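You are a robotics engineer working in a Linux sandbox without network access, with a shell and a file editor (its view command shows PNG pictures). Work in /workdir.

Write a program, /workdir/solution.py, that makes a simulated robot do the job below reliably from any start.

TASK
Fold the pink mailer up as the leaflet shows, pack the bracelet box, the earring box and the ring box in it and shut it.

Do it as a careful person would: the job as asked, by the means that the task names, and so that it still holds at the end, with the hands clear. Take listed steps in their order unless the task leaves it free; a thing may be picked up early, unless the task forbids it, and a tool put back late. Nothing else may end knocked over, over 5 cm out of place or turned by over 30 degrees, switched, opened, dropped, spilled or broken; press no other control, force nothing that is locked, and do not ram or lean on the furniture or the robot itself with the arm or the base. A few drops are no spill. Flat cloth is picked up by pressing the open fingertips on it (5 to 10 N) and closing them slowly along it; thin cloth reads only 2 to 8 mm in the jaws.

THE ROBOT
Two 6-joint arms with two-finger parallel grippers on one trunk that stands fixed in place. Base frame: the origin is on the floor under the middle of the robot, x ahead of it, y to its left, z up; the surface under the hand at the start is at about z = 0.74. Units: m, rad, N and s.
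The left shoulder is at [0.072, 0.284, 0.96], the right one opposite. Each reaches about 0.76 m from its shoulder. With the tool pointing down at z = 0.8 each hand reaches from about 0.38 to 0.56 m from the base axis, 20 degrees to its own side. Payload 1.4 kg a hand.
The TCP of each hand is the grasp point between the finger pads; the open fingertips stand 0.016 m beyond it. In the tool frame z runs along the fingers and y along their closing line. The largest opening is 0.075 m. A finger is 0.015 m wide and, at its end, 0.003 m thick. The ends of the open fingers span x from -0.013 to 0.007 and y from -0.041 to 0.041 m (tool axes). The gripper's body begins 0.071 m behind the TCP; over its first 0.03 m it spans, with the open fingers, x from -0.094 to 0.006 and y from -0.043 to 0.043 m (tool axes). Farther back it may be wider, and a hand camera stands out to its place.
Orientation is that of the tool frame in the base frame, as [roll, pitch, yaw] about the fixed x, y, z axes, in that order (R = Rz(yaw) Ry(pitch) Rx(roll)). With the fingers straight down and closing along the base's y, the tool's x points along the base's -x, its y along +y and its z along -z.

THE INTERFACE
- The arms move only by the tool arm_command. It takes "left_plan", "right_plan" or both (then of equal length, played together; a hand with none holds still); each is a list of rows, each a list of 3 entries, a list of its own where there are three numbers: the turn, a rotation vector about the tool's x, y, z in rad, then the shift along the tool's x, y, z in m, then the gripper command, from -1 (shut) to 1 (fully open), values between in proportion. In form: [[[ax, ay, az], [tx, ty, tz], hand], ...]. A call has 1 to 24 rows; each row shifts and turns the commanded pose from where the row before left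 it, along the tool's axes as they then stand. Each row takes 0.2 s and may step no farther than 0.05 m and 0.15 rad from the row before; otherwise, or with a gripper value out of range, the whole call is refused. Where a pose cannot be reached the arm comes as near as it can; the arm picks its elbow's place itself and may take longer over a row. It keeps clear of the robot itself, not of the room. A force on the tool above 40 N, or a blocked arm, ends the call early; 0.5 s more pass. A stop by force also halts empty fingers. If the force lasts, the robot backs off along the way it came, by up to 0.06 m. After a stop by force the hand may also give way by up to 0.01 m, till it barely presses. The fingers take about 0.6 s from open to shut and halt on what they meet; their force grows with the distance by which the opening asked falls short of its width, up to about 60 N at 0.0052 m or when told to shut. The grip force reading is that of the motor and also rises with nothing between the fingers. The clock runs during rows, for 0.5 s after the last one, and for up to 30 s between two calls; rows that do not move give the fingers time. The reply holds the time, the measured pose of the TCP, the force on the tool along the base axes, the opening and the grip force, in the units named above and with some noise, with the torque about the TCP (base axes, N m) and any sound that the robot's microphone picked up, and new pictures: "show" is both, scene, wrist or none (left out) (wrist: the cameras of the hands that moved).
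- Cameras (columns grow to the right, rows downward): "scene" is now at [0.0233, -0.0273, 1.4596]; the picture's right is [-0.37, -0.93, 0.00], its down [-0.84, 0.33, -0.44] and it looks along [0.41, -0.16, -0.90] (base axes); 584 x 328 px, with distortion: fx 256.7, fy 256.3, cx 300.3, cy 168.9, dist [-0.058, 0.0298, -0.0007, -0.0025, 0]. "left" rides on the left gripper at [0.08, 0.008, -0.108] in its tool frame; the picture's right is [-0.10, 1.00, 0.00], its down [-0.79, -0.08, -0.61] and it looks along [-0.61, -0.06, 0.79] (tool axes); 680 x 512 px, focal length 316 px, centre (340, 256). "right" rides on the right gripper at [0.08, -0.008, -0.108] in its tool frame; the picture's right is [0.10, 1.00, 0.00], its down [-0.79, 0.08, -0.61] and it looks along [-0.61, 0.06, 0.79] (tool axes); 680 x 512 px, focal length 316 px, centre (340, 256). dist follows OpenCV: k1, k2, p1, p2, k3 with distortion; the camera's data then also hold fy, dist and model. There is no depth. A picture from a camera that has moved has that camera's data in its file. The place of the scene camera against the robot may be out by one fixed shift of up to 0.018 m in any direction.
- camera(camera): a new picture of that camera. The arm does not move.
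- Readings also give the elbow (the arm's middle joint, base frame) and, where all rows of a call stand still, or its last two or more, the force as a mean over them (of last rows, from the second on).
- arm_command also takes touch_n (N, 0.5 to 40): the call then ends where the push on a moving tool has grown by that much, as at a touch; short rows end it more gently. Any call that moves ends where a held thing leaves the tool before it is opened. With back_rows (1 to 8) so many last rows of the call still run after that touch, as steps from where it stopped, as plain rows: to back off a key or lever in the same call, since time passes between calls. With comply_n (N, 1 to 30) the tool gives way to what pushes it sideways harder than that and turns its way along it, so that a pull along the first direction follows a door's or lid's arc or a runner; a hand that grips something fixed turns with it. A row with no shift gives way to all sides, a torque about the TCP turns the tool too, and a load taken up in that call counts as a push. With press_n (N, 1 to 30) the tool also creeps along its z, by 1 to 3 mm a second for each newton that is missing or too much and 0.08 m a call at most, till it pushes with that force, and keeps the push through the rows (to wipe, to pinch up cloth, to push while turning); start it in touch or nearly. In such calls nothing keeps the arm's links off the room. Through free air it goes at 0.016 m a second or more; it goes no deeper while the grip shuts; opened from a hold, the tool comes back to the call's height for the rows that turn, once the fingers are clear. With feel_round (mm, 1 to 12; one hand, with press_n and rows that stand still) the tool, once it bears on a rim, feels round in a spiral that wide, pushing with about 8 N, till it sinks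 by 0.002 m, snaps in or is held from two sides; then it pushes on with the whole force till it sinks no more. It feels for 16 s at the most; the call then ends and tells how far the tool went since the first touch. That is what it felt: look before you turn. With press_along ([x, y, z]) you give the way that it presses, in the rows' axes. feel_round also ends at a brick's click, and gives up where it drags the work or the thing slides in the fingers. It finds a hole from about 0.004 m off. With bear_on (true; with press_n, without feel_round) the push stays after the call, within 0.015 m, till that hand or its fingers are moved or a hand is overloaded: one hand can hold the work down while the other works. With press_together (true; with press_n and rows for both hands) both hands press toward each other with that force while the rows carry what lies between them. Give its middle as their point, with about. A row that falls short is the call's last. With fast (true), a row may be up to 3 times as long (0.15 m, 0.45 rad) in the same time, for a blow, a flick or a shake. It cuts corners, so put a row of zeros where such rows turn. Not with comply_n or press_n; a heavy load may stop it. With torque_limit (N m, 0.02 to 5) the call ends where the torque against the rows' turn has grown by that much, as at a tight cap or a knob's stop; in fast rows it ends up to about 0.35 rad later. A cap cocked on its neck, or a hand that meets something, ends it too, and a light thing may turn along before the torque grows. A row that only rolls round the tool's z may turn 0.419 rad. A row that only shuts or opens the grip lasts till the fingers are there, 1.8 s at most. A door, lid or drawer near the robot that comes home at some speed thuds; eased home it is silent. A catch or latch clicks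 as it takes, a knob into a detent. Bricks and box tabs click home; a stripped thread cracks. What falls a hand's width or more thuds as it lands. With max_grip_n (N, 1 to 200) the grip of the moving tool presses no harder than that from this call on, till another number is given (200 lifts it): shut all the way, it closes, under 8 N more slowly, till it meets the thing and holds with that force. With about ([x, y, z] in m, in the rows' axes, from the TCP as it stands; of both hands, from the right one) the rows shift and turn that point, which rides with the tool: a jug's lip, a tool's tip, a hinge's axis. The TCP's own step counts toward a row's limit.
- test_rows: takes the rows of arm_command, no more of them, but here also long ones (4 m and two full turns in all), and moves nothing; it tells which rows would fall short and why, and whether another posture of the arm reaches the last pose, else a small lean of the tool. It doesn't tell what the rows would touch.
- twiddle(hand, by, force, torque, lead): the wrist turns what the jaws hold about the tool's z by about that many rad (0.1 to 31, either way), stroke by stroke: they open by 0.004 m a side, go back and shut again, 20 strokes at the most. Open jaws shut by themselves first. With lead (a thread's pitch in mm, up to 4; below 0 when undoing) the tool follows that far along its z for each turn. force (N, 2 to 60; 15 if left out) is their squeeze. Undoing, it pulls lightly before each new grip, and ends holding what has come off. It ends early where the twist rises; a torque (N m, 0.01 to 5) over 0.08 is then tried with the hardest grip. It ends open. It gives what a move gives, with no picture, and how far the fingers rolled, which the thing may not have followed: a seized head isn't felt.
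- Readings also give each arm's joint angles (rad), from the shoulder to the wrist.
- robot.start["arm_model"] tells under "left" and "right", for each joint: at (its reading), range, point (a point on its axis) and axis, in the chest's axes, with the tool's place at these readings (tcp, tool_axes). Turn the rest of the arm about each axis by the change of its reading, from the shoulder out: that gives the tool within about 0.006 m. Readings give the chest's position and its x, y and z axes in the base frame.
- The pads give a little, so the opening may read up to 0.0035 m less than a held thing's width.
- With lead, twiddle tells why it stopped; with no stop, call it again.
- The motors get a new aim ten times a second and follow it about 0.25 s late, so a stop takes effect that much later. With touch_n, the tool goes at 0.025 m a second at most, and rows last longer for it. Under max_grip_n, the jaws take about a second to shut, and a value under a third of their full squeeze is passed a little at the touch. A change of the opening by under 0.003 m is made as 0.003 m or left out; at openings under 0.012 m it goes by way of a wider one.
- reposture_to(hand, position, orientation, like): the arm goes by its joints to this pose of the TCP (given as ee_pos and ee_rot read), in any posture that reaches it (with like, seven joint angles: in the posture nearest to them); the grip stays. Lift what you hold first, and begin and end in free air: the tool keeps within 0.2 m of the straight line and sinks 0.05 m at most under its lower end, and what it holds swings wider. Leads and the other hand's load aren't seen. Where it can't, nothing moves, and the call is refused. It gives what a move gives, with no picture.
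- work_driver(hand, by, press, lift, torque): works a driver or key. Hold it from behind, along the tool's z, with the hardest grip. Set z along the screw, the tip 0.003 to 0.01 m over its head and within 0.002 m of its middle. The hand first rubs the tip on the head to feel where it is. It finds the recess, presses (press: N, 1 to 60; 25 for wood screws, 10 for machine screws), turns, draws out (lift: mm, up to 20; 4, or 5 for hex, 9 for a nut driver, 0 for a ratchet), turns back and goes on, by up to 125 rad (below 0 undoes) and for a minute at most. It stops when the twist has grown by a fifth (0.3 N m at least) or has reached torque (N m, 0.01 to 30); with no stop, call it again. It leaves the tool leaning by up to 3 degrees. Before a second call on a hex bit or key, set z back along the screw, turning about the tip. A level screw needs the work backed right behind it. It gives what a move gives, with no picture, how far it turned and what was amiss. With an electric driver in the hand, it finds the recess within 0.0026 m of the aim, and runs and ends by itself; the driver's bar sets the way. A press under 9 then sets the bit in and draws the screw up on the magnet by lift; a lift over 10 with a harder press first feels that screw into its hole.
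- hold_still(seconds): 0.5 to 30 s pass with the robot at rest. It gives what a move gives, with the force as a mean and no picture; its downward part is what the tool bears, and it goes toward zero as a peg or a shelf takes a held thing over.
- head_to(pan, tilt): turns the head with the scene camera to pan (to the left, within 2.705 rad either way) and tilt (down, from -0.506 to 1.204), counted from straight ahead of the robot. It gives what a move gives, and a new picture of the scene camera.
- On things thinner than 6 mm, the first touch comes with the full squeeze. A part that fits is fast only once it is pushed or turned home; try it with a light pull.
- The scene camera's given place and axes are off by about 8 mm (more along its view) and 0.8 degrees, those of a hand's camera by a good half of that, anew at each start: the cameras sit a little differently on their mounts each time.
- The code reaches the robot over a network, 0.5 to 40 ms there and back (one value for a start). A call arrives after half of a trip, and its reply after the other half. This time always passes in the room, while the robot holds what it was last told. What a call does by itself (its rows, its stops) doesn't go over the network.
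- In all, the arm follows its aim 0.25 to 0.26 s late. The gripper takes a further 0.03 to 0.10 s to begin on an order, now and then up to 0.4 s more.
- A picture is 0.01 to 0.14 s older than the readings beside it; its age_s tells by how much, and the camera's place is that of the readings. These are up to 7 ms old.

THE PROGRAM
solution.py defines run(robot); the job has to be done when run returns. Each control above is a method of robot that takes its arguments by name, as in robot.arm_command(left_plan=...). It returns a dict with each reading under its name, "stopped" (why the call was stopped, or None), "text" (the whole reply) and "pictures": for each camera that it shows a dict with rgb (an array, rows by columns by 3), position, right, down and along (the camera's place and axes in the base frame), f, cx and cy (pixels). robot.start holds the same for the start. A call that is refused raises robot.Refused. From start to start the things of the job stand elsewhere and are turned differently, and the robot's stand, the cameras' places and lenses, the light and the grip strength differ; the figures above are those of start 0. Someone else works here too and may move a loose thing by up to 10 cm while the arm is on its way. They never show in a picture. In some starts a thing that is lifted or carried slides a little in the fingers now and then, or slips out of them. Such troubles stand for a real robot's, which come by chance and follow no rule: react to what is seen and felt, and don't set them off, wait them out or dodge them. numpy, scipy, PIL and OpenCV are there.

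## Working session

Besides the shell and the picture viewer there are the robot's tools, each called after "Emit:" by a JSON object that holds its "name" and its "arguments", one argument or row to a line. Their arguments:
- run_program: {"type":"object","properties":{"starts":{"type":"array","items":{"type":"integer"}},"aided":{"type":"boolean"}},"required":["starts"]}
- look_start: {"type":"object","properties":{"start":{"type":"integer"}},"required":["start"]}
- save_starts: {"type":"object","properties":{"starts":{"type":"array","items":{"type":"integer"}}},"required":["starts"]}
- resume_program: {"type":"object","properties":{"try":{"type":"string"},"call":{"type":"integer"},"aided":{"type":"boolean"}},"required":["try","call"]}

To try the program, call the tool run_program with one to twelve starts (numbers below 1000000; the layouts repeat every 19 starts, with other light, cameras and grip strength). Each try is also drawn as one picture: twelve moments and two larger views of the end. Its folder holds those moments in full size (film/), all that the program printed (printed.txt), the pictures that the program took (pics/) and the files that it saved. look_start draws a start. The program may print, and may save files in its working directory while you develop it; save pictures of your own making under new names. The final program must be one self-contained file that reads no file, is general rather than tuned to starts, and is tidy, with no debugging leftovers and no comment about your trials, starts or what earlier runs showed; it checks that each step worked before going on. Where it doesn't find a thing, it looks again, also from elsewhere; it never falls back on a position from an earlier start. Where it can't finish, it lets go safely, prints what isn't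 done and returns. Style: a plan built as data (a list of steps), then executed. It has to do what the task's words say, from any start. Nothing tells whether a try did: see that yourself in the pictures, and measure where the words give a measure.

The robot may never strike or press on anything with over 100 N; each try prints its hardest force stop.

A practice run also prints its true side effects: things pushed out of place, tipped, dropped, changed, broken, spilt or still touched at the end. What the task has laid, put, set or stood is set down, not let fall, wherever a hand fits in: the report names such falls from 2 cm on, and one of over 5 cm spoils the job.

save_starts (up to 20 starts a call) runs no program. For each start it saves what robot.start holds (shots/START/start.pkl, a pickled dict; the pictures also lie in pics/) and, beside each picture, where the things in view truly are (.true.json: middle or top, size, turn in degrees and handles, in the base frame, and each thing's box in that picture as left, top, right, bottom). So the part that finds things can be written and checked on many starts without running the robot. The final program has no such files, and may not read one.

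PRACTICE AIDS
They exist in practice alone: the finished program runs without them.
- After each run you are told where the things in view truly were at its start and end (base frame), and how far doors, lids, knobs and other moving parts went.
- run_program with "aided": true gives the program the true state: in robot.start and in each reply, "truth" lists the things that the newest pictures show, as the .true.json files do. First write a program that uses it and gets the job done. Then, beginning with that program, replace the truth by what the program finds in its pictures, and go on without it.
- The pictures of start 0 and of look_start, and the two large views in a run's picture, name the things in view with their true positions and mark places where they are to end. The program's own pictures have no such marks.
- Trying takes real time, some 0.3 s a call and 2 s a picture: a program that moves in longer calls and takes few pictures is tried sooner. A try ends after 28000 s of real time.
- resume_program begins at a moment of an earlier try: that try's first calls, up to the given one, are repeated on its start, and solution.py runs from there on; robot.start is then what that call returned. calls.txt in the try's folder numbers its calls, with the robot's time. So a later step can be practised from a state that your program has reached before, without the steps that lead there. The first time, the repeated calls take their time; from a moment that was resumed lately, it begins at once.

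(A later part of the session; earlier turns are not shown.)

```bash
cd /workdir; cat src/b_vision.py
```

```text
# ---------------------------------------------------------------- pictures

ANY = (-9, -8, 8, 9)
COLOURS = {  # soft ranges of lightness, warmth and pinkness, counted from the table's
    'table': ((-1.0, -0.7, 8, 9), (-0.18, -0.09, 0.35, 0.5), (-0.25, -0.15, 0.12, 0.22)),
    'mailer': (ANY, (-0.38, -0.22, 8, 9), (0.1, 0.36, 8, 9)),
    'bracelet box': ((-1.15, -0.85, 8, 9), (-0.38, -0.27, -0.13, -0.06), (-0.2, -0.1, 0.2, 0.3)),
    'earring box': (ANY, (-9, -8, -0.65, -0.3), (-9, -8, -0.4, -0.15)),
    'ring box': (ANY, (-9, -8, -0.3, -0.15), (0.2, 0.5, 8, 9))}
CELL = 2.5
MAP = np.moveaxis(np.mgrid[100:800:CELL, -640:640:CELL, TABLE:TABLE + 1], 0, -1)[:, :, 0]


def given_pose(picture):
    axes = np.c_[picture['right'], picture['down'], picture['along']]
    return Pose(1000 * np.array(picture['position']), Rotation.from_matrix(axes).as_matrix())


def sample(image, pixels):
    """An image's values at a two-dimensional array of pixels; NaN outside it."""
    pixels = np.clip(pixels, -9, 9999).astype(np.float32)
    return cv2.remap(image, pixels[..., 0], pixels[..., 1], cv2.INTER_LINEAR, borderValue=np.nan)


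class View:
    """A picture, the pose of its camera and how far that pose may be off (mm, degrees)."""

    def __init__(self, picture, pose, doubt):
        self.pose, self.doubt = pose, np.repeat(doubt, 3)
        self.focal = vec(picture['f'], picture.get('fy', picture['f']))
        self.centre = vec(picture['cx'], picture['cy']) - 0.5
        self.dist = np.array(picture.get('dist', np.zeros(5)), float)
        blurred = cv2.GaussianBlur(np.asarray(picture['rgb'], np.float32), (0, 0), 0.6)
        red, green, blue = cv2.split(np.log(blurred + 6))
        red = np.where(red > np.log(257), np.maximum(red, 1.72 * green - 0.72 * blue), red)  # undo the clipping
        tones = (red + green + blue) / 3, red - blue, red + blue - 2 * green
        spots = self.project(MAP[64:200:3, 76:436:3])
        light, warm, pink = samples = np.array([sample(tone, spots) for tone in tones])
        wood = (light > 4.2) & (warm > 0.1) & (pink < 0.1)
        table = np.median(samples[:, wood], 1) if wood.sum() > 30 else (5.0, 0.35, -0.09)
        light, warm, pink = (tone - np.float32(level) for tone, level in zip(tones, table))
        ground = np.float32((light > -1.2) & (pink > -0.15) & (warm > pink / 6 - 0.07) & (warm < 0.35))
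        nearby = cv2.blur(ground * warm, (151, 151)) / (cv2.blur(ground, (151, 151)) + 0.05)
        self.tones = light, warm - nearby, pink  # the light's colour varies over the table and within the mailer
        self.likeness = {}

    def like(self, name):
        """How much each pixel has the colour of a thing, from 0 to 1."""
        if name not in self.likeness:
            parts = [np.interp(tone, span, (0, 1, 1, 0)) for tone, span in zip(self.tones, COLOURS[name])]
            self.likeness[name] = np.prod(parts, 0).astype(np.float32)
        return self.likeness[name]

    def project(self, points, pose=None):
        pose = pose or self.pose
        seen = (points - pose.at) @ pose.rot
        x, y = np.moveaxis(seen[..., :2] / np.maximum(seen[..., 2:], 1.0), -1, 0)
        k1, k2, p1, p2, k3 = self.dist
        r = np.minimum(x * x + y * y, 3.0)
        s = 1 + k1 * r + k2 * r ** 2 + k3 * r ** 3
        return self.centre + self.focal * np.stack([x * s + 2 * p1 * x * y + p2 * (r + 2 * x * x),
                                                    y * s + 2 * p2 * x * y + p1 * (r + 2 * y * y)], -1)

    def from_above(self, image, height=0.0):
        """An image of this view laid out on the map, at a height above the table."""
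        return np.nan_to_num(sample(image, self.project(MAP + height * UP)))

    def table_front(self):
        """The x of the table's front edge: the last place near the robot where the tone changes all across."""
        tones = np.median([self.from_above(tone)[:90, 136:376] for tone in self.tones[:2]], 2)
        changes = np.linalg.norm(tones[:, 4:] - tones[:, :-4], axis=0) > 0.17
        return MAP[np.flatnonzero(changes).max(initial=0), 0, 0]

    def pixels(self, length, at):
        """How many pixels a length at some place spans."""
        return max(2, round(length * self.focal[0] / np.linalg.norm(at - self.pose.at)))

    def fingertips(self, expected):
        """The pixels of the two fingertips, which are dark and point up the picture."""
        tips = []
        for u, v in expected.astype(int) - 30:
            patch = cv2.resize(np.exp(self.tones[0][v:v + 60, u:u + 60]), None, fx=4, fy=4,
                               interpolation=cv2.INTER_CUBIC)
            dark = patch < np.percentile(patch, (3, 65)).mean()
            _, labels, stats, _ = cv2.connectedComponentsWithStats(dark.astype(np.uint8))
            rows, columns = np.nonzero(labels == 1 + stats[1:, cv2.CC_STAT_AREA].argmax())
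            tips.append((u + (columns[rows < rows.min() + 10].mean() + 0.5) / 4 - 0.5, v + rows.min() / 4 - 0.5))
        return np.array(tips)


# ---------------------------------------------------------------- things made of panels

Panel = namedtuple('Panel', 'parent crease way outline')
Edges = namedtuple('Edges', 'points pixels normals owners open spans')


def sheet(x0, x1, y0, y1):
    return [(x0, y0), (x1, y0), (x1, y1), (x0, y1)]


def mirrored(half):
    return half + [(x, -y) for x, y in half[::-1]]


def mailer_panels():
    """Each panel's parent, a point of its crease, the way it points and its outline, all when flat."""
    ear = [(59.3, 89.8), (114.7, 89.8), (112.7, 117), (99, 141.5), (62, 141.5), (59.3, 138.5)]
    wing = [(120, 81.7), (219.7, 81.7), (201.6, 133.3), (165.8, 133.2), (153.6, 126.1), (140.4, 116.5),
            (129.3, 105.7), (122.2, 94.4)]
    tuck = [(227.4, 77), (261.3, 77), (270.6, 73.6), (277.1, 67.7), (281.1, 58.6)]
    inner = [(53.7, 161), (50.7, 218.8), (40, 218.8), (39, 221.5), (19, 221.5), (18, 218.8)]
    panels = {'base': Panel(None, (0, 0), (1, 0), sheet(-56.6, 56.6, -93.3, 93.3)),
              'front wall': Panel('base', (-56.6, 0), (-1, 0), sheet(-116.8, -56.6, -89.8, 89.8)),
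              'back wall': Panel('base', (56.6, 0), (1, 0), sheet(56.6, 117.5, -89.8, 89.8)),
              'lid': Panel('back wall', (117.5, 0), (1, 0), sheet(117.5, 227.4, -81.7, 81.7)),
              'tuck flap': Panel('lid', (227.4, 0), (1, 0), mirrored(tuck))}
    for side, s in SIDES.items():
        for name, parent, (x0, y0), outline in (
                ('front ear', 'front wall', (-87, 89.8), [(-x, y) for x, y in ear]),
                ('back ear', 'back wall', (87, 89.8), ear),
                ('lid wing', 'lid', (170, 81.7), wing),
                ('outer wall', 'base', (0, 93.3), sheet(-57.4, 57.4, 93.3, 154.3)),
                ('wall top', f'{side} outer wall', (0, 154.3), sheet(-53.7, 53.7, 154.3, 161)),
                ('inner wall', f'{side} wall top', (0, 161), inner + [(-x, y) for x, y in inner[::-1]])):
            panels[f'{side} {name}'] = Panel(parent, (x0, s * y0), (0, s), [(x, s * y) for x, y in outline])
    return panels


def box_panels(length, width, height):
    x, y = length / 2, width / 2
    return {'top': Panel(None, (0, 0), (1, 0), sheet(-x, x, -y, y)),
            'far': Panel('top', (x, 0), (1, 0), sheet(x, x + height, -y, y)),
            'near': Panel('top', (-x, 0), (-1, 0), sheet(-x - height, -x, -y, y)),
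            'left': Panel('top', (0, y), (0, 1), sheet(-x, x, y, y + height)),
            'right': Panel('top', (0, -y), (0, -1), sheet(-x, x, -y - height, -y))}


class Thing:
    """Flat panels joined by creases: where they lie, how they are folded, and how to see both."""

    RASTER = 320

    def __init__(self, name, panels, level, thickness, angle=0.0):
        self.name, self.panels, self.level, self.thickness = name, panels, level, thickness
        self.names = list(panels)
        self.pose, self.angles = None, dict.fromkeys(self.names[1:], angle)
        self.labels = np.full((2 * self.RASTER, 2 * self.RASTER), -1, np.int16)
        self.carries = np.eye(len(panels), dtype=bool)
        rim = []
        for index, panel in enumerate(panels.values()):
            outline = np.array(panel.outline, float)
            cv2.fillPoly(self.labels, [np.rint(outline + self.RASTER).astype(np.int32)], index)
            if panel.parent:
                self.carries[:, index] |= self.carries[:, self.names.index(panel.parent)]
            for a, b in zip(outline, np.roll(outline, -1, 0)):
                normal = unit(b - a)[::-1] * (1, -1)
                normal *= np.sign(normal @ (a - outline.mean(0)))
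                count = round(np.linalg.norm(b - a) / 5)
                rim += [(*(a + (b - a) * (i + 0.5) / count), level, *normal, 0, index) for i in range(count)]
        rim = np.array(rim)
        self.rim, self.outward, self.owners = rim[:, :3], rim[:, 3:6], rim[:, 6].astype(int)

    def hinge(self, name):
        """A point of a panel's crease and the crease's axis, when flat."""
        (x, y), (dx, dy) = self.panels[name].crease, self.panels[name].way
        return vec(x, y, self.level), vec(dy, -dx, 0)

    def unfold(self, angles, pose=Pose()):
        """Each panel's pose for these crease angles."""
        poses = {}
        for name, panel in self.panels.items():
            point, axis = self.hinge(name)
            rot = turn(axis, angles.get(name, 0.0))
            poses[name] = poses.get(panel.parent, pose) @ Pose(point - rot @ point, rot)
        return poses

    def outlines(self, pose):
        return [frame @ [(x, y, self.level) for x, y in self.panels[name].outline]
                for name, frame in self.unfold(self.angles, pose).items()]

    def search(self, view, least, radius=900, yaws=None):
        """Put the thing where its silhouette best covers its colour, if it fits better than least there."""
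        own, small = view.like(self.name), self.name != 'mailer'
        ground = np.maximum(view.like('table'), small * view.like('mailer'))
        centre, eye, fits = self.pose.at if self.pose else vec(380, 0, TABLE), view.pose.at, []
        half = 36 if small else 150
        window = tuple(slice(max(0, int(middle - radius / CELL) - half), int(middle + radius / CELL) + half)
                       for middle in (centre - MAP[0, 0])[:2] / CELL)
        image, places = view.from_above(own - ground * (1 - own), self.level)[window], MAP[window]
        allowed = (np.linalg.norm(places - centre, axis=2) <= radius) & (places[..., 0] < 640)
        for yaw in np.arange(-90, 90, 6) if yaws is None else self.pose.yaw + yaws:
            inside = np.zeros((2 * half + 1, 2 * half + 1), np.uint8)
            for corners in self.outlines(Pose(centre, rz(yaw))):
                shadow = eye + (corners - eye) * (eye[2] - TABLE - self.level) / (eye[2] - corners[:, 2:])
                cv2.fillPoly(inside, [np.rint((shadow - centre)[:, 1::-1] / CELL + half).astype(np.int32)], 1)
            ring = cv2.dilate(inside, np.ones((11, 11))) - inside
            within, around = (cv2.filter2D(image, -1, np.float32(mask / (mask.sum() + 1)),
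                                           borderType=cv2.BORDER_CONSTANT) for mask in (inside, ring))
            fit = np.maximum(within, 0) * np.maximum(-around if small else 1 - around / 4, 0) * allowed
            fits.append((fit.max(), *places.reshape(-1, 3)[fit.argmax()][:2], yaw))
        fit, *place = max(fits)
        if fit > least:
            self.pose = on_table(*place)
        return fit > least

    def edges(self, view, frames):
        """The points of the panels' rims that should show as edges in a view."""
        rots, origins = np.array([f.rot for f in frames]), np.array([f.at for f in frames])
        eyes = ((view.pose.at - origins)[:, None] @ rots)[:, 0]
        faces = self.level + np.sign(eyes[:, 2] - self.level) * self.thickness / 2

        def placed(points):
            return (rots[self.owners] @ points[..., None])[..., 0] + origins[self.owners]

        def first_hit(points):
            rays = (points - view.pose.at) @ rots
            depths = (faces - eyes[:, 2])[:, None] / (rays[..., 2] + 1e-9)
            hits = eyes[:, None, :2] + depths[..., None] * rays[..., :2]
            cells = np.clip(np.rint(hits) + self.RASTER, 0, 2 * self.RASTER - 1).astype(int)
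            met = (self.labels[cells[..., 1], cells[..., 0]] == np.arange(len(frames))[:, None]) & (depths > 0)
            return np.where(met.any(0), np.where(met, depths, np.inf).argmin(0), -1)

        rim = np.c_[self.rim[:, :2], faces[self.owners]]
        points, inner = placed(rim), placed(rim - 2 * self.outward)
        behind, axes = first_hit(placed(rim + 6 * self.outward)), rots[:, :, 2]
        shown = ((first_hit(inner) == self.owners)
                 & (np.abs((unit(points - view.pose.at) * axes[self.owners]).sum(1)) > 0.15)
                 & ((behind < 0) | (np.abs((axes[behind] * axes[self.owners]).sum(1)) < 0.8)))
        pixels = view.project(points)
        along = view.project(placed(rim + np.cross(self.outward, UP))) - pixels
        normals = unit(along[:, ::-1] * (1, -1))
        normals *= np.sign(((pixels - view.project(inner)) * normals).sum(1))[:, None]
        spans = np.minimum(1, np.linalg.norm(along, axis=1))
        return Edges(*(values[shown] for values in (points, pixels, normals, self.owners, behind < 0, spans)))

    def contrast(self, view, edges, reach, wary=False):
        """How strong an edge shows at each offset within reach, and whether the place is in sight.

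        When wary, edges against something dark are passed over: they may be the rim of a hand.
        """
        spots = edges.pixels[:, None] + np.arange(-reach - 6, reach + 7)[:, None] * edges.normals[:, None]
        own, table, light = (sample(image, spots) for image in (view.like(self.name), view.like('table'), view.tones[0]))

        def mean(values, first, last):
            return np.mean([values[:, 6 + j:7 + j + 2 * reach] for j in range(first, last + 1)], 0)

        inside = mean(own, -4, -2)
        fall = (mean(own, -2, -1) - mean(own, 1, 2)) * np.clip(2 * (inside - mean(own, 4, 6)), 0, 1) / 0.6
        shade = np.abs(mean(light, -2, -1) - mean(light, 1, 2)) * inside / 0.2
        covered = wary & (mean(light, 4, 6) < -0.9) & (mean(own, 4, 6) < 0.5)
        strength = np.where(edges.open[:, None], fall, shade) * ~covered
        return np.nan_to_num(strength), np.maximum(inside, mean(table, -4, -2))[:, reach] > 0.5

    def agreement(self, views, below=None, slack=2.5):
        """How many edge points, of all panels or of those that a crease carries, show and how many don't."""
        frames, shown, missing = list(self.unfold(self.angles, self.pose).values()), 0.0, 0.0
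        for view in views:
            edges = self.edges(view, frames)
            if len(edges.points):
                strength, in_sight = self.contrast(view, edges, view.pixels(slack, self.pose.at))
                weights = edges.spans * in_sight * self.carries[self.names.index(below) if below else 0][edges.owners]
                match = np.clip(strength.max(1), 0, 1)
                shown, missing = shown + weights @ match, missing + weights @ (1 - match)
        return shown, missing

    def scan(self, views, name):
        """Set one crease to the angle at which the edges of the panels that it carries show best."""
        guess, scores = self.angles[name], []
        angles = [guess, *range(-24, 125, 4)]
        for self.angles[name] in angles:
            scores.append(np.subtract(*self.agreement(views, name, slack=4)) - 0.03 * abs(self.angles[name] - guess))
        self.angles[name] = angles[np.argmax(scores)]

    def settle(self, views):
        """Shift and turn the thing a little to where its edges show best."""
        start, scores = self.pose, []
        shifts = list(product(range(-12, 13, 3), range(-12, 13, 3), [0], [0], [0], (-8, 0, 8)))
        for shift in shifts:
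            self.pose = start.nudged(vec(*shift))
            scores.append(np.subtract(*self.agreement(views, slack=1.5)))
        self.pose = start.nudged(vec(*shifts[np.argmax(scores)]))

    def refine(self, views, reaches, doubts=None, place_doubt=(20, 20, 8)):
        """Fit the place, the creases in doubt and the views' poses to the edges; gives the covariance."""
        doubts = doubts or {}
        spreads = np.r_[place_doubt, list(doubts.values()), np.ravel([view.doubt for view in views])]
        first_view, total = 3 + len(doubts), np.zeros(len(spreads))
        for reach in reaches:
            frames = self.unfold(self.angles, self.pose)
            rows = [np.zeros((0, len(spreads) + 3))]
            for number, view in enumerate(views):
                edges, span = self.edges(view, list(frames.values())), view.pixels(reach, self.pose.at) + 1
                points = edges.points
                if not len(points):
                    continue
                found, offsets = strongest(self.contrast(view, edges, span, wary=reach > 3)[0])
                pull = np.stack([((view.project(points + step) - edges.pixels) * edges.normals).sum(1)
                                 for step in np.eye(3)], 1)
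                slope = np.zeros((len(points), len(spreads)))
                slope[:, :3] = np.c_[pull[:, :2], np.radians(np.cross(points - self.pose.at, pull)[:, 2])]
                for column, name in enumerate(doubts, 3):
                    point, axis = self.hinge(name)
                    swing = np.cross(points - frames[name] @ point, pull) @ frames[name].rot @ axis
                    slope[:, column] = np.radians(swing) * self.carries[self.names.index(name)][edges.owners]
                column = first_view + 6 * number
                slope[:, column:column + 6] = -np.c_[pull, np.radians(np.cross(points - view.pose.at, pull))]
                trust = np.where(edges.open, 1.0, 0.3) * edges.spans
                rows.append(np.c_[offsets, trust, np.full(len(points), max(0.7, span / 4)), slope][found])
            rows = np.concatenate(rows)
            (gaps, trust, noise), slope, step = rows[:, :3].T, rows[:, 3:], np.zeros(len(spreads))
            for loose in (4, 2, 1, 1, 1):
                weights = trust / ((loose * noise) ** 2 + (gaps - slope @ step) ** 2)
                covariance = np.linalg.inv(slope.T * weights @ slope + np.diag(spreads ** -2.0))
                step = covariance @ (slope.T @ (weights * gaps) - total / spreads ** 2)
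            total += step
            self.pose = self.pose.nudged(vec(*step[:2], 0, 0, 0, step[2]))
            for name, change in zip(doubts, step[3:]):
                self.angles[name] += change
            for view, change in zip(views, step[first_view:].reshape(-1, 6)):
                view.pose = view.pose.nudged(change)
        return covariance


def strongest(strength):
    """For each row of edge strengths: whether it has a peak, and the peak's offset from the middle."""
    reach, rows = strength.shape[1] // 2, np.arange(len(strength))
    offsets = np.arange(-reach, reach + 1)
    best = (strength / (1 + (offsets / reach) ** 2 / 2)).argmax(1)
    a, b, c = (strength[rows, np.clip(best, 1, 2 * reach - 1) + j] for j in (-1, 0, 1))
    fraction = np.clip(0.5 * (a - c) / np.minimum(a - 2 * b + c, -1e-6), -0.7, 0.7)
    return (b > 0.4) & (np.abs(offsets[best]) < reach), offsets[best] + fraction
```

```bash
cd /workdir; cat src/c_rig.py
```

```text
# ---------------------------------------------------------------- the arms

TIP = vec(0, 0, 16)
PALM = vec(6, 0, -62)
WIDE = 75.0
WAIT = None
BASE = on_table(0, 0, 0)

# A point of the tool (tip) is to be at a place, with these tool axes, this opening and this push.
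# None for the place, the axes or the opening keeps what is.
Spot = namedtuple('Spot', 'at rot tip opening push', defaults=(None, None, TIP, 0.0, (0, 0, 0)))
Fit = namedtuple('Fit', 'shown missing pose angles misfits')
Sight = namedtuple('Sight', 'view read joints width covariance tips')


def finger(side, opening):
    """The end of one finger in the tool frame."""
    return vec(0, side * opening / 2, 16)


def fingertips(width):
    """The corners of the two fingertips that the hand's camera sees, in the tool frame."""
    return np.array([(6.1, side * (width / 2 + 1.65), 15.5) for side in (1, -1)])


def attitude(rot):
    """Tool axes as a lean (about x and y) from pointing down, and a heading."""
    axis = np.cross(-UP, rot[:, 2])
    lean = unit(axis) * np.degrees(np.arctan2(np.linalg.norm(axis), -rot[2, 2]))
    x, y, _ = exp_rot(-lean) @ rot[:, 0]
    return vec(*lean[:2], np.degrees(np.arctan2(-y, -x)))


def from_attitude(values):
    return exp_rot(vec(*values[:2], 0)) @ rz(values[2]) @ DOWN


class Arm:
    """One arm: its kinematics, the errors of its readings, and what it was last told."""

    JOINTS = [0, 1, 3, 4, 5, 6]
    MASSES = vec(0, 1.2, 1.0, 0.45, 0.4, 0.7)
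    SAG = vec(0, 0.04, 0.11, 0.53, 0.25, -0.6)
    STIFFNESS = vec(100, 250, 100, 20, 17, 10)
    BULK = [(88, 0, -118), *product((6, -94), (47, -47), [-62])]  # the camera and the corners of the gripper's body
    SPREAD = vec(0.8, 0.7, 0.4, 4, 4, 4, 25, 25, 10, 4, 4, 5, 0.4, 0.4, 0.3)

    def __init__(self, side, start):
        model = start['arm_model'][side]
        chest = Pose(1000 * np.array(start['chest position']), np.array(start['chest axes'], float).T)
        self.side, self.sign = side, SIDES[side]
        self.zero = np.degrees(model['at'])[self.JOINTS]
        self.limits = np.degrees(model['range'])[self.JOINTS]
        self.points = chest @ (1000 * np.array(model['point'])[self.JOINTS])
        self.axes = unit(np.array(model['axis'])[self.JOINTS] @ chest.rot.T)
        tool_axes = Rotation.from_matrix(np.array(model['tool_axes']).T).as_matrix()
        self.tool = chest @ Pose(1000 * np.array(model['tcp']), tool_axes)
        self.errors = np.zeros(15)  # of six joints, the base's place, and the camera's mount
        self.take(start)
        self.told, self.opening, self.aim, self.adrift, self.shortfalls = self.read, WIDE, None, False, 0
        self.mount = self.read.inverse() @ given_pose(start['pictures'][side])

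    def take(self, reply):
        rot = Rotation.from_euler('xyz', reply[self.side + '_ee_rot']).as_matrix()
        self.read = Pose(1000 * np.array(reply[self.side + '_ee_pos']), rot)
        self.joints = np.degrees(reply[self.side + '_joint angles'])[self.JOINTS]
        self.width = 1000 * reply[self.side + '_width']
        self.force = np.array(reply[self.side + '_wrist_force'])

    def hand(self, camera, toward, tilt):
        """Tool axes with the camera to one quarter, leaning toward another (90: outward, 180: to the robot)."""
        return turn(rz(self.sign * toward)[:, 1], tilt) @ rz(self.sign * camera - 180) @ DOWN

    def chain(self, joints):
        """The tool's pose by the book, with each joint's point and axis."""
        frame, points, axes = Pose(), [], []
        for point, axis, angle in zip(self.points, self.axes, joints - self.zero):
            points.append(frame @ point)
            axes.append(frame.rot @ axis)
            rot = turn(axis, angle)
            frame = frame @ Pose(point - rot @ point, rot)
        return frame @ self.tool, np.array(points), np.array(axes)

    def corrected(self, read, joints, errors=None):
        """Where the tool truly is when it reads so."""
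        errors = self.errors if errors is None else errors
        book, points, axes = self.chain(joints)
        centres = np.r_[(points[:4] + points[1:5]) / 2, [points[5], book @ (-40, 0, -100)]]
        weights = np.cumsum(self.MASSES[::-1])[::-1]
        moments = np.cumsum((self.MASSES[:, None] * centres)[::-1], 0)[::-1] - weights[:, None] * points
        torques = -9.81e-3 * (moments[:, 1] * axes[:, 0] - moments[:, 0] * axes[:, 1])
        bent = self.chain(joints + errors[:6] + self.SAG * torques)[0]
        return Pose(read.at + bent.at - book.at + errors[6:9], bent.rot @ book.rot.T @ read.rot)

    @property
    def pose(self):
        return self.corrected(self.read, self.joints)

    @property
    def camera(self):
        return self.pose @ self.mount.nudged(self.errors[9:])

    def solve(self, goal, joints):
        """Joint readings that truly put the tool at goal, and the distance left."""
        joints = np.clip(joints, *(self.limits + (10, -10)).T)
        for _ in range(40):
            book, points, axes = self.chain(joints)
            gap = self.corrected(book, joints).change_to(goal) * (1, 1, 1, 3, 3, 3)
            size = np.linalg.norm(gap)
            if size < 0.05:
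                break
            slope = np.r_[np.radians(np.cross(axes, book.at - points)).T, 3 * axes.T]
            for _ in range(2):
                step = slope.T @ np.linalg.solve(slope @ slope.T + (0.01 + size / 200) * np.eye(6), gap)
                slope = slope * (np.clip(joints + step / 1e3, *self.limits.T) != joints)
            joints = np.clip(joints + step * 20 / max(20, *np.abs(step)), *self.limits.T)
        return joints, size

    def comfort(self, spot, frame):
        """How far the joints stay from their ends and the hand from the robot's body at a spot."""
        rot = frame.rot @ spot.rot
        goal = Pose(frame @ spot.at - rot @ spot.tip, rot)
        joints, gap = self.solve(goal, self.joints)
        x, _, z = (self.chain(joints)[0] @ self.BULK).T
        room = np.maximum(x - 185, z - (877, 890, 890, 890, 890))
        return min(*(joints - self.limits[:, 0]), *(self.limits[:, 1] - joints), *room) - gap

    def levers(self, joints, point):
        """How a point on the tool moves with each joint, in m per rad."""
        _, points, axes = self.chain(joints)
        return np.cross(axes, (point - points) / 1000)

    def calibrate(self, sights):
        """Fit the errors of the readings to where the camera was seen to be, and where it saw the fingertips."""
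        def misfit(errors):
            gaps, mount = [errors / self.SPREAD], self.mount.nudged(errors[9:])
            for sight in sights:
                gap = sight.view.pose.change_to(self.corrected(sight.read, sight.joints, errors) @ mount)
                noise = np.linalg.cholesky(sight.covariance + np.diag(np.repeat((0.8, 0.03), 3)))
                gaps.append(np.linalg.solve(noise, gap))
                gaps.append(1.5 * (sight.view.project(fingertips(sight.width), mount) - sight.tips).ravel())
            return np.concatenate(gaps)

        self.errors = least_squares(misfit, self.errors, loss='soft_l1', f_scale=2.0, x_scale=self.SPREAD,
                                    max_nfev=20).x
        self.aim = None


# ---------------------------------------------------------------- the robot and what it knows

BOXES = {'bracelet box': (90, 45, 18), 'earring box': (55, 40, 18), 'ring box': (40, 40, 20)}
VANTAGES = ((250, 380, 220), (300, 130, 210), (360, 300, 200))
SURELY_THERE = {'mailer': 0.45, 'bracelet box': 0.25, 'earring box': 0.2, 'ring box': 0.2}


def finished_side(side):
    return {f'{side} {name}': angle for name, angle in
            {'front ear': 90, 'back ear': 90, 'outer wall': 89.5, 'wall top': 80, 'inner wall': 99.5}.items()}


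def sprung_side(side):
    return {f'{side} outer wall': 52, f'{side} wall top': 37, f'{side} inner wall': 70}


class Rig:
    """Moves the hands, takes pictures, and keeps track of the mailer and the boxes."""

    def __init__(self, robot):
        self.robot = robot
        self.left, self.right = self.arms = [Arm(side, robot.start) for side in SIDES]
        self.mailer = Thing('mailer', mailer_panels(), CARD / 2, CARD)
        self.boxes = {name: Thing(name, box_panels(*size), size[2], 0, -90.0) for name, size in BOXES.items()}
        self.scene_mount = Pose()
        self.bare_table = None
        self.table_front = None
        self.loose = set()  # the creases that may have changed
        self.latched = set()
        self.packed = set()
        self.attempt = 0
        self.clicked = False

    def arm(self, side):
        return self.left if side == 'left' else self.right

    def other(self, arm):
        return self.right if arm is self.left else self.left

    def upright(self, side):
        return self.mailer.angles[f'{side} outer wall'] > 80

    def loose_boxes(self):
        return [box for name, box in self.boxes.items() if name not in self.packed]

    def call(self, name, **arguments):
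        try:
            reply = getattr(self.robot, name)(**arguments)
        except self.robot.Refused as reason:
            raise Trouble(f'a move was refused: {reason}')
        for arm in self.arms:
            arm.take(reply)
        self.clicked |= 'click' in reply['text']
        return reply

    # ------------------------------------------------------------ moving

    def interpolate(self, ways, frame, step, twist):
        """Rows of (pose to command, opening) for each arm's way of spots, and where each arm then aims."""
        rows = {arm: [(arm.told, arm.opening)] for arm in ways}
        aims = {arm: arm.aim or (arm.corrected(arm.told, arm.joints), np.zeros(3)) for arm in ways}
        joints = {arm: arm.joints for arm in ways}
        for spots in zip_longest(*ways.values()):
            legs, count = {}, 1
            for arm, spot in zip(ways, spots):
                if spot is not WAIT:
                    pose, push = aims[arm]
                    first = np.r_[pose @ spot.tip, attitude(pose.rot), push]
                    last = np.r_[first[:3] if spot.at is None else frame @ spot.at,
                                 first[3:6] if spot.rot is None else attitude(frame.rot @ spot.rot),
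                                 frame.rot @ spot.push]
                    far, angle, force = np.linalg.norm((last - first).reshape(3, 3), axis=1)
                    far += np.radians(angle) * np.linalg.norm(spot.tip)
                    count = max(count, int(np.ceil(max(far / step, angle / twist, force / 6) - 1e-3)))
                    legs[arm] = spot, np.linspace(first, last, 2)
            for arm in ways:
                if arm not in legs:
                    rows[arm] += rows[arm][-1:] * count
                    continue
                spot, ends = legs[arm]
                opening = rows[arm][-1][1] if spot.opening is None else spot.opening
                for point, lean, push in np.linspace(*ends, count + 1)[1:].reshape(-1, 3, 3):
                    rot = from_attitude(lean)
                    aims[arm] = Pose(point - rot @ spot.tip, rot), push
                    joints[arm], gap = arm.solve(aims[arm][0], joints[arm])
                    if gap > 25:
                        arm.shortfalls += 1
                        raise Trouble(f'the {arm.side} hand cannot reach')
                    give = np.degrees(arm.levers(joints[arm], point) @ push / arm.STIFFNESS)
                    rows[arm].append((arm.chain(joints[arm] + give)[0], opening))
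        return within_limits(rows), aims

    def move(self, ways, frame=None, step=30, twist=7, show=None, carrying=False, **options):
        """Take the hands along their ways, which are given in the mailer's frame unless another is named."""
        rows, aims = self.interpolate(ways, frame or self.mailer.pose, step, twist)
        done, count = 0, len(rows[next(iter(ways))])
        for _ in range(50):
            arguments = dict(options, show=show) if show and done + 24 >= count else dict(options)
            for arm in ways:
                arguments[arm.side + '_plan'] = plan = []
                poses = [(arm.told, None)] + rows[arm][done:done + 24]
                for (before, _), (pose, opening) in zip(poses, poses[1:]):
                    change = before.inverse() @ pose
                    plan.append([np.radians(log_rot(change.rot)).tolist(), (change.at / 1000).tolist(),
                                 float(np.clip(2 * opening / WIDE - 1, -1, 1))])
            reply = self.call('arm_command', **arguments)
            for arm in ways:
                arm.told, arm.opening = rows[arm][min(done + 24, count) - 1]
            stop = reply['stopped'] or ('out of reach' in reply['text'] and 'a hand fell short of its way')
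            if stop:
                for arm in self.arms if reply['stopped'] else ways:
                    arm.told, arm.aim, arm.adrift = arm.read, None, True
                    arm.shortfalls += not reply['stopped']
                flap_left = re.search(r'in row (\d+).*held thing left', stop)
                if carrying or not flap_left:
                    raise Trouble(stop)
                done = min(count - 1, done + int(flap_left.group(1)) - 1)
                rows = {arm: rows[arm][done:] for arm in ways}
                rows = within_limits({arm: [(arm.told, arm.opening)] + rows[arm] for arm in ways})
                done, count = 0, len(rows[next(iter(ways))])
            elif done + 24 < count:
                done += 24
            else:
                for arm in ways:
                    arm.aim = aims[arm]
                return reply
        raise Trouble('a move kept stopping')

    def go(self, arm, *way, **options):
        return self.move({arm: way}, **options)

    def dwell(self):
        """Give a crease time to set."""
        self.call('hold_still', seconds=9)

    def resync(self, arm):
        """After a stop or a press the commanded pose isn't known exactly: set it anew."""
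        arm.told, arm.aim, arm.adrift = arm.read, None, False
        self.call('reposture_to', hand=arm.side, position=(arm.told.at / 1000).tolist(),
                  orientation=Rotation.from_matrix(arm.told.rot).as_euler('xyz').tolist(),
                  like=np.insert(np.radians(arm.joints), 2, 0).tolist())

    def bear(self, arm, force, rows):
        """Press down from touch, and keep pressing while the other hand works."""
        levers = arm.levers(arm.joints, arm.pose @ TIP)
        way = unit(unit(levers.T @ (levers @ -UP / arm.STIFFNESS)) - UP)
        arm.adrift = True
        self.go(arm, *[WAIT] * rows, press_n=float(-force * way[2]), press_along=(arm.told.rot.T @ way).tolist(),
                bear_on=True)

    def let_go(self):
        """Release whatever the hands hold and draw them back."""
        for arm in self.arms * 2:
            tip, back = arm.pose @ TIP, -arm.pose.rot[:, 2]
            opening = min(WIDE, arm.width + 14) if arm.width > 1.5 else 0
            try:
                if arm.adrift or tip[2] < TABLE + 110 or abs(back[2]) < 0.5:
                    self.go(arm, Spot(opening=opening), WAIT, Spot(tip + 70 * back + 8 * UP, opening=opening),
                            frame=Pose(), step=15, max_grip_n=200)
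                    self.resync(arm)
            except Trouble as trouble:
                print(f'While letting go: {trouble}')

    def stand_by(self, *arms, show=None):
        """Bring hands to their places beside the mailer, from where their cameras see it."""
        x, y, _ = self.mailer.pose.at
        frame = on_table(np.clip(x, 320, 420), np.clip(y, -60, 60), np.clip(self.mailer.pose.yaw, -12, 12))
        reply = self.move({arm: [Spot((-10, arm.sign * 200, 130), opening=None),
                                 Spot((-10, arm.sign * 215, 150), arm.hand(180, 90, 25)), WAIT] for arm in arms},
                          frame, step=40, show=show)
        for arm in arms:
            if arm.adrift:
                self.resync(arm)
        return reply

    # ------------------------------------------------------------ looking

    def views(self, reply):
        """The reply's pictures as views, the scene camera's first."""
        pictures, views = reply['pictures'], []
        if 'scene' in pictures:
            views.append(View(pictures['scene'], given_pose(pictures['scene']) @ self.scene_mount, (1.0, 0.1)))
        for arm in self.arms:
            if arm.side in pictures:
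                pose = arm.camera @ (arm.read @ arm.mount).inverse() @ given_pose(pictures[arm.side])
                views.append(View(pictures[arm.side], pose, (1.5, 0.3)))
        return views

    def look_from(self, x, y, z):
        ways = {arm: [Spot((x, arm.sign * y, z), DOWN, opening=WIDE), WAIT] for arm in self.arms}
        return self.views(self.move(ways, BASE, step=40, show='both'))

    def find(self, thing):
        """Search the whole table for a thing, from one place after another."""
        for vantage in VANTAGES * 2:
            for view in self.look_from(*vantage):
                if thing.search(view, SURELY_THERE[thing.name]):
                    return view
        raise Trouble(f'the {thing.name} is not to be seen')

    def approach(self, arm, spot):
        """Go to a spot over the mailer and look again from there: it may have been moved meanwhile."""
        views = self.views(self.go(arm, spot, WAIT, show='wrist'))
        shown, missing = self.mailer.agreement(views, slack=6)
        if missing > shown:
            raise Trouble('the mailer is not where it was')
        self.mailer.refine(views, (5, 3, 2), place_doubt=(2, 2, 0.5))

    def survey(self, outcomes=()):
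        """See where the mailer and the boxes are and how the creases stand, given some likely outcomes of a step."""
        self.loose.update(*outcomes)
        for again in (False, True, True):
            if again:
                self.find(self.mailer)
            views = self.views(self.stand_by(*self.arms, show='both'))
            if self.track(views, outcomes):
                for side in SIDES:
                    if self.clicked and self.upright(side) and side not in self.latched:
                        self.latched.add(side)
                        self.mailer.angles.update(finished_side(side))
                        self.loose -= set(finished_side(side))
                        self.clicked = False
                for box in self.loose_boxes():
                    if box.pose and box.search(views[0], SURELY_THERE[box.name], 130):
                        box.refine(views[:1], (8, 4, 3))
                return views
        raise Trouble('the mailer cannot be made out')

    def track(self, views, outcomes):
        """Fit the mailer to the views as folded in one of the outcomes or as before; mend what then fits badly."""
        mailer, cameras = self.mailer, [view.pose for view in views]
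        start, before = mailer.pose, mailer.angles
        worked = [name for name in before if any(name in outcome for outcome in outcomes)]
        doubts = {name: 8 if name in worked else 3 for name in before if name in self.loose}

        def fit(angles, unsure):
            mailer.pose, mailer.angles = start, dict(angles)
            for view, pose in zip(views, cameras):
                view.pose = pose
            mailer.search(views[0], 0, 160, np.arange(-30, 31, 5))
            mailer.refine(views, (14, 10, 7), doubts)
            for name in unsure:
                if 'wall top' not in name:
                    mailer.scan(views, name)
            mailer.refine(views, (7, 5, 3, 2), doubts)
            return Fit(*mailer.agreement(views), mailer.pose, mailer.angles,
                       [name for name in doubts if np.subtract(*mailer.agreement(views, name)) < -8])

        best = max((fit({**before, **guess}, worked) for guess in (*outcomes, {})), key=lambda f: f.shown - f.missing)
        if best.misfits:
            mended = fit(best.angles, best.misfits)
            if mended.shown > best.shown + 12 and mended.missing < best.missing:
                best = mended
        mailer.pose, mailer.angles = best.pose, best.angles
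        return best.shown > 1.5 * best.missing + 30


def within_limits(rows):
    """Each arm's rows after its first, with more put in wherever one would step too far."""
    result = {arm: [] for arm in rows}
    for index in range(1, len(next(iter(rows.values())))):
        changes = {arm: way[index - 1][0].change_to(way[index][0]) for arm, way in rows.items()}
        sizes = np.linalg.norm(np.reshape(list(changes.values()), (-1, 2, 3)), axis=2)
        parts = max(1, int(np.ceil((sizes / (49, 8.5)).max())))
        for arm, way in rows.items():
            result[arm] += [(way[index - 1][0].nudged(changes[arm] * part / parts), way[index][1])
                            for part in range(1, parts + 1)]
    return result
```

```bash
cd /workdir; cat src/e_plan.py
```

```text
# ---------------------------------------------------------------- getting one's bearings

SIGHTS = (((0, 60, 150), 0, 0, 0), ((20, 120, 110), 40, -10, 0), ((-40, 60, 130), 10, -25, -70),
          ((-10, 30, 130), 0, 0, -30), ((-20, 60, 120), 25, -5, 70), ((-30, 80, 100), 30, -30, 10))
FIXED = (0.01, 0.01, 0.01)


def calibrate(rig, arm):
    """Look at the flat blank from several sides to learn where the hand and its camera truly are."""
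    mailer, s, sights = rig.mailer, arm.sign, []
    blank = mailer.pose
    frame = on_table(min(380, blank.at[0] + 40), blank.at[1] / 3, 0)
    for (x, y, z), tilt, lean, roll in SIGHTS:
        spot = Spot((x, s * y, z), ry(lean) @ rx(-s * tilt) @ rz(s * roll) @ DOWN, opening=WIDE)
        view, = rig.views(rig.go(arm, spot, WAIT, frame=frame, show='wrist'))
        mailer.search(view, 0.2, 90, np.arange(-9, 10, 3))
        view.pose, view.doubt, mailer.pose = blank @ mailer.pose.inverse() @ view.pose, np.repeat((30, 6), 3), blank
        covariance = mailer.refine([view], (25, 15, 8, 5, 3, 2, 2), place_doubt=FIXED)[-6:, -6:]
        shown, missing = mailer.agreement([view])
        if shown > 2 * missing + 20:
            tips = view.fingertips(view.project(fingertips(arm.width), arm.mount))
            sights.append(Sight(view, arm.read, arm.joints, arm.width, covariance, tips))
            arm.calibrate(sights)
    rig.go(arm, Spot((250, s * 380, 220), DOWN, opening=WIDE), frame=BASE, step=40)
    if len(sights) < 4:
        raise Trouble(f'the {arm.side} camera did not make out the blank')


def get_bearings(rig):
    """Find the blank, calibrate the arms and the cameras against it, and map the table."""
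    mailer = rig.mailer
    rig.call('head_to', pan=0.0, tilt=1.11)
    mailer.refine([rig.find(mailer)], (15, 8, 4, 3))
    for arm in rig.arms:
        arm.errors = np.zeros_like(arm.errors)
        calibrate(rig, arm)
    scene = rig.look_from(*VANTAGES[0])[0]
    shown, missing = mailer.agreement([scene], slack=5)
    if missing > shown / 2:
        raise Trouble('the mailer was moved meanwhile')

    shift = np.r_[(10, 0) - (rig.left.errors[6:8] + rig.right.errors[6:8]) / 2, 0]
    mailer.pose = Pose(shift) @ mailer.pose
    for arm in rig.arms:
        arm.errors[6:9] += shift
        arm.aim = None
    given, scene.pose, scene.doubt = scene.pose, Pose(shift) @ scene.pose, np.repeat((10, 1), 3)
    mailer.refine([scene], (8, 5, 3, 3), place_doubt=FIXED)
    rig.scene_mount = rig.scene_mount @ given.inverse() @ scene.pose

    views = rig.look_from(*VANTAGES[0]) + rig.look_from(*VANTAGES[1])
    for box in rig.boxes.values():
        if not any(box.search(view, SURELY_THERE[box.name]) for view in views[::3]):
            rig.find(box)
    outlines = [corners for thing in (mailer, *rig.boxes.values()) for corners in thing.outlines(thing.pose)]
    bare = np.max([view.from_above(view.like('table')) for view in views], 0) > 0.5
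    rig.table_front = views[0].table_front()
    bare = (bare | (distance_to(outlines) < 20)) & (MAP[..., 0] > rig.table_front)
    rig.bare_table = cv2.medianBlur(bare.astype(np.uint8), 7)


def distance_to(outlines):
    """How far each cell of the map lies from the nearest of some outlines."""
    free = np.ones(MAP.shape[:2], np.uint8)
    for corners in outlines:
        cv2.fillPoly(free, [np.rint((corners - MAP[0, 0])[:, 1::-1] / CELL).astype(np.int32)], 0)
    return CELL * cv2.distanceTransform(free, cv2.DIST_L2, 5)


# ---------------------------------------------------------------- where the work is done

# A place for the mailer, how far off it may be in x, y and yaw, and the room that it and the hands need there.
Station = namedtuple('Station', 'x y yaw leeway room')
FLAT = Station(327, -30, -11, (14, 25, 6.5), [(-125, 290, -150, 150), (-65, 65, -245, 245), (55, 285, -272, -150)])
WALLS = Station(402, 0, 0, (22, 25, 7), [(-170, 160, -160, 160), (-65, 65, -235, 235), (-25, 100, -330, 330)])
FRONT = WALLS._replace(x=410, leeway=(14, 25, 7))
TRAY = Station(368, -22, 0, (12, 14, 3.5), [])


def place_of(rig, station):
    return on_table(max(station.x, rig.table_front + 100), station.y, station.yaw)


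def has_arrived(rig, station):
    gaps = rig.mailer.pose.change_to(place_of(rig, station))[[0, 1, 5]]
    return all(np.abs(gaps) / station.leeway <= 1 + rig.attempt / 3)


def has_lip(rig, side, least=11):
    return rig.mailer.angles[f'{side} inner wall'] >= least


def towing_arm(rig, station):
    """The arm that can best take hold of the mailer and pull it to a station."""
    def merit(arm):
        side, ease = arm.side, flap_grip(rig, arm, place_of(rig, station))[0]
        if not has_lip(rig, side):
            ease = min(ease, best_pinch(rig, LIPS[side])[0] - 30)
        pull = arm.sign * (station.y - rig.mailer.pose.at[1]) / 50
        return (min(ease, 3 * ease) + pull + 25 * has_lip(rig, side) + 200 * (side in rig.latched) - 20 * arm.shortfalls
                - 100 * (rig.mailer.angles[f'{side} lid wing'] > 45))

    return max(rig.arms, key=merit)


def slide(rig, station):
    arm = towing_arm(rig, station)
    (slide_by_wall if arm.side in rig.latched else slide_by_flap)(rig, arm, place_of(rig, station))


def patches(pose, rectangles):
    return [pose @ np.c_[sheet(*rectangle), np.zeros(4)] for rectangle in rectangles]


def room_needed(rig, station):
    """What the blank and the hands sweep on the way to a station, and while they work there."""
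    here, goal = rig.mailer.pose, place_of(rig, station)
    if has_arrived(rig, station):
        return patches(here, station.room)
    s = towing_arm(rig, station).sign
    return patches(goal, station.room) + [outline for pose in (here, *glide(here, goal)) for outline in (
        *patches(pose, [(-30, 70, s * 150, s * 255)]), *rig.mailer.outlines(pose))]


def boxes_in_the_way(rig, station):
    distance = distance_to(room_needed(rig, station))
    return [box for box in rig.loose_boxes()
            if not box.pose or distance[distance_to(box.outlines(box.pose)[:1]) == 0].min() < 8]


def clear_the_way(rig, station):
    for box in rig.loose_boxes():
        if not box.pose:
            rig.find(box)
    for box in boxes_in_the_way(rig, station):
        park(rig, box, room_needed(rig, station) + patches(place_of(rig, WALLS), WALLS.room))
        rig.stand_by(*rig.arms)


# ---------------------------------------------------------------- the boxes

# A box's place in the mailer, the way the hand's camera points there, the hand's possible tilts toward that
# side, and the ways, counted from the box's length, in which the camera may point when the box is taken.
Slot = namedtuple('Slot', 'x y heading tilts quarters')
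SLOTS = {'bracelet box': Slot(4, 0, 180, (28,), (0, 180)),
         'earring box': Slot(0, -44, -90, (10, -8), (90, 270)),
         'ring box': Slot(-6, 44, 90, (10, -8), (0, 90, 180, 270))}
Grip = namedtuple('Grip', 'ease arm frame tilt')


def on_box(tilt, height=0, opening=0):
    """The fingertips astride a box, in a frame at its foot whose x points to the hand's camera."""
    return Spot((0, 0, 4 + 6 * abs(sin(tilt)) + height), ry(tilt) @ rz(180) @ DOWN, TIP, opening)


def grip_frames(box):
    return [box.pose @ Pose(rot=rz(quarter)) for quarter in SLOTS[box.name].quarters]


def ease_at(arm, tilt, frame):
    return min(arm.comfort(on_box(tilt, height), frame) for height in (0, 100))


def best_grip(rig, box, tilts, goal):
    """The arm and the grip that are most at ease both where the box lies and at its goal."""
    grips = [Grip(min(ease_at(arm, tilt, frame), ease_at(arm, tilt, goal)), arm, frame, tilt)
             for arm, frame, tilt in product(rig.arms, grip_frames(box), tilts)]
    return max(grips, key=lambda grip: min(grip.ease, 25) + grip.tilt / 10 + grip.arm.sign * box.pose.at[1] / 20)


def look_at(rig, arm, box, spot, frame):
    views = rig.views(rig.go(arm, spot, WAIT, frame=frame, show='wrist'))
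    if not box.search(views[0], SURELY_THERE[box.name], 130):
        box.pose = None
        raise Trouble(f'the {box.name} is not where it was')
    box.settle(views)
    box.refine(views, (3, 2, 2))


def pick_up(rig, box, grip):
    """Come down on a box, looking on the way as it may be moved meanwhile, and grip it."""
    _, arm, frame, tilt = grip
    width, height = BOXES[box.name][SLOTS[box.name].quarters[0] == 0], 100
    for _ in range(6):
        look_at(rig, arm, box, on_box(tilt, height, width + 20), frame)
        before, frame = frame, min(grip_frames(box), key=lambda other: abs(frame.change_to(other)[5]))
        if height < 50 and before.near(frame, 8, 8):
            break
        height = 35 if before.near(frame, 40, 45) else 100
    rig.go(arm, on_box(tilt, 22, width + 20), on_box(tilt, 0, width + 20), WAIT, frame=frame, step=12)
    rig.go(arm, on_box(tilt), WAIT, WAIT, WAIT, frame=frame, max_grip_n=22)
    if abs(arm.width - width + 1) > 5:
        raise Trouble(f'the fingers missed the {box.name}')
    return frame, width


def slippage(box, views, grasp, held):
    """How far a carried box has slid along the fingers' faces."""
    def score(slid):
        box.pose = grasp @ Pose((slid, 0, 0)) @ held
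        return np.subtract(*box.agreement(views, slack=1.5)) - abs(slid) / 4

    slid, box.pose = max(range(-24, 25, 2), key=score), None
    return slid


def move_box(rig, box, grip, goal, way):
    """Carry a box along a way of frames and heights, lower it there and set it down at a goal close by."""
    _, arm, _, tilt = grip
    frame, width = pick_up(rig, box, grip)
    held, box.pose, (over, top) = frame.inverse() @ box.pose, None, way[-1]
    spots = [Spot(place @ on_box(tilt, height).at, place.rot @ on_box(tilt).rot) for place, height in [(frame, 28), *way]]
    views = rig.views(rig.go(arm, *spots, WAIT, frame=Pose(), step=20, carrying=True, show='wrist'))
    if arm.width < width - 8:
        raise Trouble(f'the {box.name} slipped from the fingers')
    grasp = arm.pose @ Pose(on_box(tilt).at - on_box(tilt).rot @ TIP, on_box(tilt).rot).inverse()
    back = Pose((-slippage(box, views, grasp, held), 0, 0))
    rig.go(arm, on_box(tilt, top), on_box(tilt, 26), WAIT, frame=over @ back, step=15, carrying=True)
    free = arm.force[2]
    for place, height in (over, 12), (over, 4), (goal, 2), (goal, -1):
        rig.go(arm, on_box(tilt, height), WAIT, frame=place @ back, step=6, carrying=True)
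        if arm.force[2] > free + 10:
            break
    rig.go(arm, on_box(tilt, height, width + 7), WAIT, WAIT, on_box(tilt, 30, width + 7), frame=place @ back, step=10,
           max_grip_n=200)
    box.pose = on_table(*goal.at[:2], 0)
    look_at(rig, arm, box, on_box(tilt, 90, width + 7), goal @ back)


def park(rig, box, keep_clear):
    """Put a box down on the nearest bare piece of table that is out of the way and well within reach."""
    others = [other.outlines(other.pose)[0] for other in rig.loose_boxes() if other is not box]
    room = np.minimum(distance_to(keep_clear + others) - 12, CELL * cv2.distanceTransform(rig.bare_table, cv2.DIST_L2, 5))
    free = (room > np.hypot(*BOXES[box.name][:2]) / 2 + 12) & (MAP[..., 0] < 500)
    places = MAP[::6, ::6][free[::6, ::6]]
    for x, y, _ in sorted(places, key=lambda place: np.linalg.norm(place - box.pose.at)):
        arm = rig.left if y > 0 else rig.right
        for goal in [on_table(x, y, arm.sign * heading) for heading in (180, 135)]:
            if max(ease_at(arm, tilt, goal) for tilt in SLOTS[box.name].tilts) > 12:
                grip = best_grip(rig, box, (10, -15), goal)
                if grip.ease > 2:
                    return move_box(rig, box, grip, goal, [(goal, 28)])
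    raise Trouble(f'there is no free place for the {box.name}')


def pack(rig, name):
    box, slot, mailer = rig.boxes[name], SLOTS[name], rig.mailer.pose
    if not box.pose:
        rig.find(box)

    def place(x, y):
        return mailer @ Pose((x, y, CARD), rz(slot.heading))

    def inside():
        return all(np.abs(mailer.inverse() @ box.pose.at)[:2] < (50, 75))

    goal, over = place(slot.x, slot.y), place(slot.x, slot.y + 7 * np.sign(slot.y))
    if not inside():
        if best_grip(rig, box, slot.tilts, goal).ease < 2:
            park(rig, box, patches(mailer, WALLS.room))
        beside = place(-10, 170 * np.sign((mailer.inverse() @ box.pose.at)[1]))
        move_box(rig, box, best_grip(rig, box, slot.tilts, goal), goal, [(beside, 28), (beside, 74), (over, 74)])
    if inside():
        rig.packed.add(name)


# ---------------------------------------------------------------- the plan

# What is done, how to tell that it is done, how it is likely to leave the creases, and what has to hold before.
Step = namedtuple('Step', 'name action done outcomes needs', defaults=((), ()))
TRIES = 8


def fold(name, action, crease, least, outcome, needs):
    """A step that is done once a crease rests at some angle at least."""
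    return Step(name, action, lambda rig: rig.mailer.angles[crease] >= least, [outcome], needs)


def at(station):
    """The steps that get the mailer to a station, with room around it."""
    def side(rig):
        return towing_arm(rig, station).side

    clear = Step('move the boxes out of the way', partial(clear_the_way, station=station),
                 lambda rig: not station.room or not boxes_in_the_way(rig, station))
    lip = Step('lift an edge to pull by', lambda rig: pinch_up(rig, LIPS[side(rig)]),
               lambda rig: has_lip(rig, side(rig), 12.5), [{'left inner wall': 0, 'right inner wall': 0}], [clear])
    return [clear, Step('slide the mailer into place', partial(slide, station=station),
                        partial(has_arrived, station=station), [], [lip, clear]), clear]


def make_plan():
    lips = {side: Step(f'lift the edge of the {side} inner wall', partial(pinch_up, flap=LIPS[side]),
                       partial(has_lip, side=side), [{f'{side} inner wall': 18}]) for side in SIDES}
    wing = fold('lift the edge of the right wing', partial(pinch_up, flap=WING), WING.name, 14, {WING.name: 16}, at(FLAT))
    back_crease = fold('crease the back wall', crease_back_wall, 'back wall', 22, {'back wall': 28}, [wing, *at(FLAT)])
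    ears = {side: [fold(f'fold the {side} {end} ear in', partial(action, side=side), f'{side} {end} ear', 72,
                        {f'{side} {end} ear': 85}, at(WALLS))
                   for end, action in (('back', fold_back_ear), ('front', fold_front_ear))] for side in SIDES}
    return [
        Step('find the mailer and the boxes', get_bearings, lambda rig: rig.table_front),
        *[lips[side]._replace(done=partial(has_lip, side=side, least=14), needs=at(FLAT)) for side in SIDES],
        fold('crease the front wall', crease_front_wall, 'front wall', 14, {'front wall': 22}, [wing, *at(FLAT)]),
        fold('raise the back wall', raise_back_wall, 'back wall', 62,
             {'back wall': 78, 'lid': -16, 'left back ear': -6, 'right back ear': -6}, [back_crease, *at(FLAT._replace(leeway=(24, 42, 11)))]),
        fold('raise the front wall', raise_front_wall, 'front wall', 72, {'front wall': 83}, at(FRONT)),
        *ears['right'], *ears['left'],
        *[Step(f'roll the {side} side wall over and latch it', partial(roll_side, side=side),
               lambda rig, side=side: side in rig.latched, [finished_side(side), sprung_side(side)],
               [*ears[side], lips[side], *at(WALLS)]) for side in ('right', 'left')],
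        *[Step(f'pack the {name}', partial(pack, name=name), lambda rig, name=name: name in rig.packed, [], at(TRAY))
          for name in BOXES],
        fold('fold the right wing', crease_right_wing, 'right lid wing', 82, {'right lid wing': 92}, at(TRAY)),
        fold('fold the tuck flap', crease_tuck_flap, 'tuck flap', 40, {'tuck flap': 58}, at(TRAY)),
        fold('fold the left wing and shut the lid', shut_lid, 'lid', 84,
             {'lid': 90, 'tuck flap': 90, 'left lid wing': 90, 'right lid wing': 90}, at(TRAY))]


def carry_out(rig, step):
    """Try a step till the pictures show that it is done."""
    for attempt in range(TRIES + 1):
        rig.attempt = attempt % 4
        if step.done(rig):
            return
        if attempt == TRIES:
            raise Trouble(f'could not {step.name}')
        for earlier in step.needs:
            carry_out(rig, earlier)
        rig.attempt = attempt % 4
        if step.done(rig):
            return
        try:
            step.action(rig)
        except Trouble as trouble:
            print(f'Trying to {step.name}: {trouble}')
            rig.let_go()
        if rig.table_front:
            rig.survey(step.outcomes)


def run(robot):
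    rig, plan = Rig(robot), make_plan()
    for index, step in enumerate(plan):
        try:
            carry_out(rig, step)
        except Trouble as trouble:
            rig.let_go()
            print(f'Stopped: {trouble}. Not done: ' + '; '.join(step.name for step in plan[index:]))
            return
    print('The mailer is folded, packed and shut.')
```

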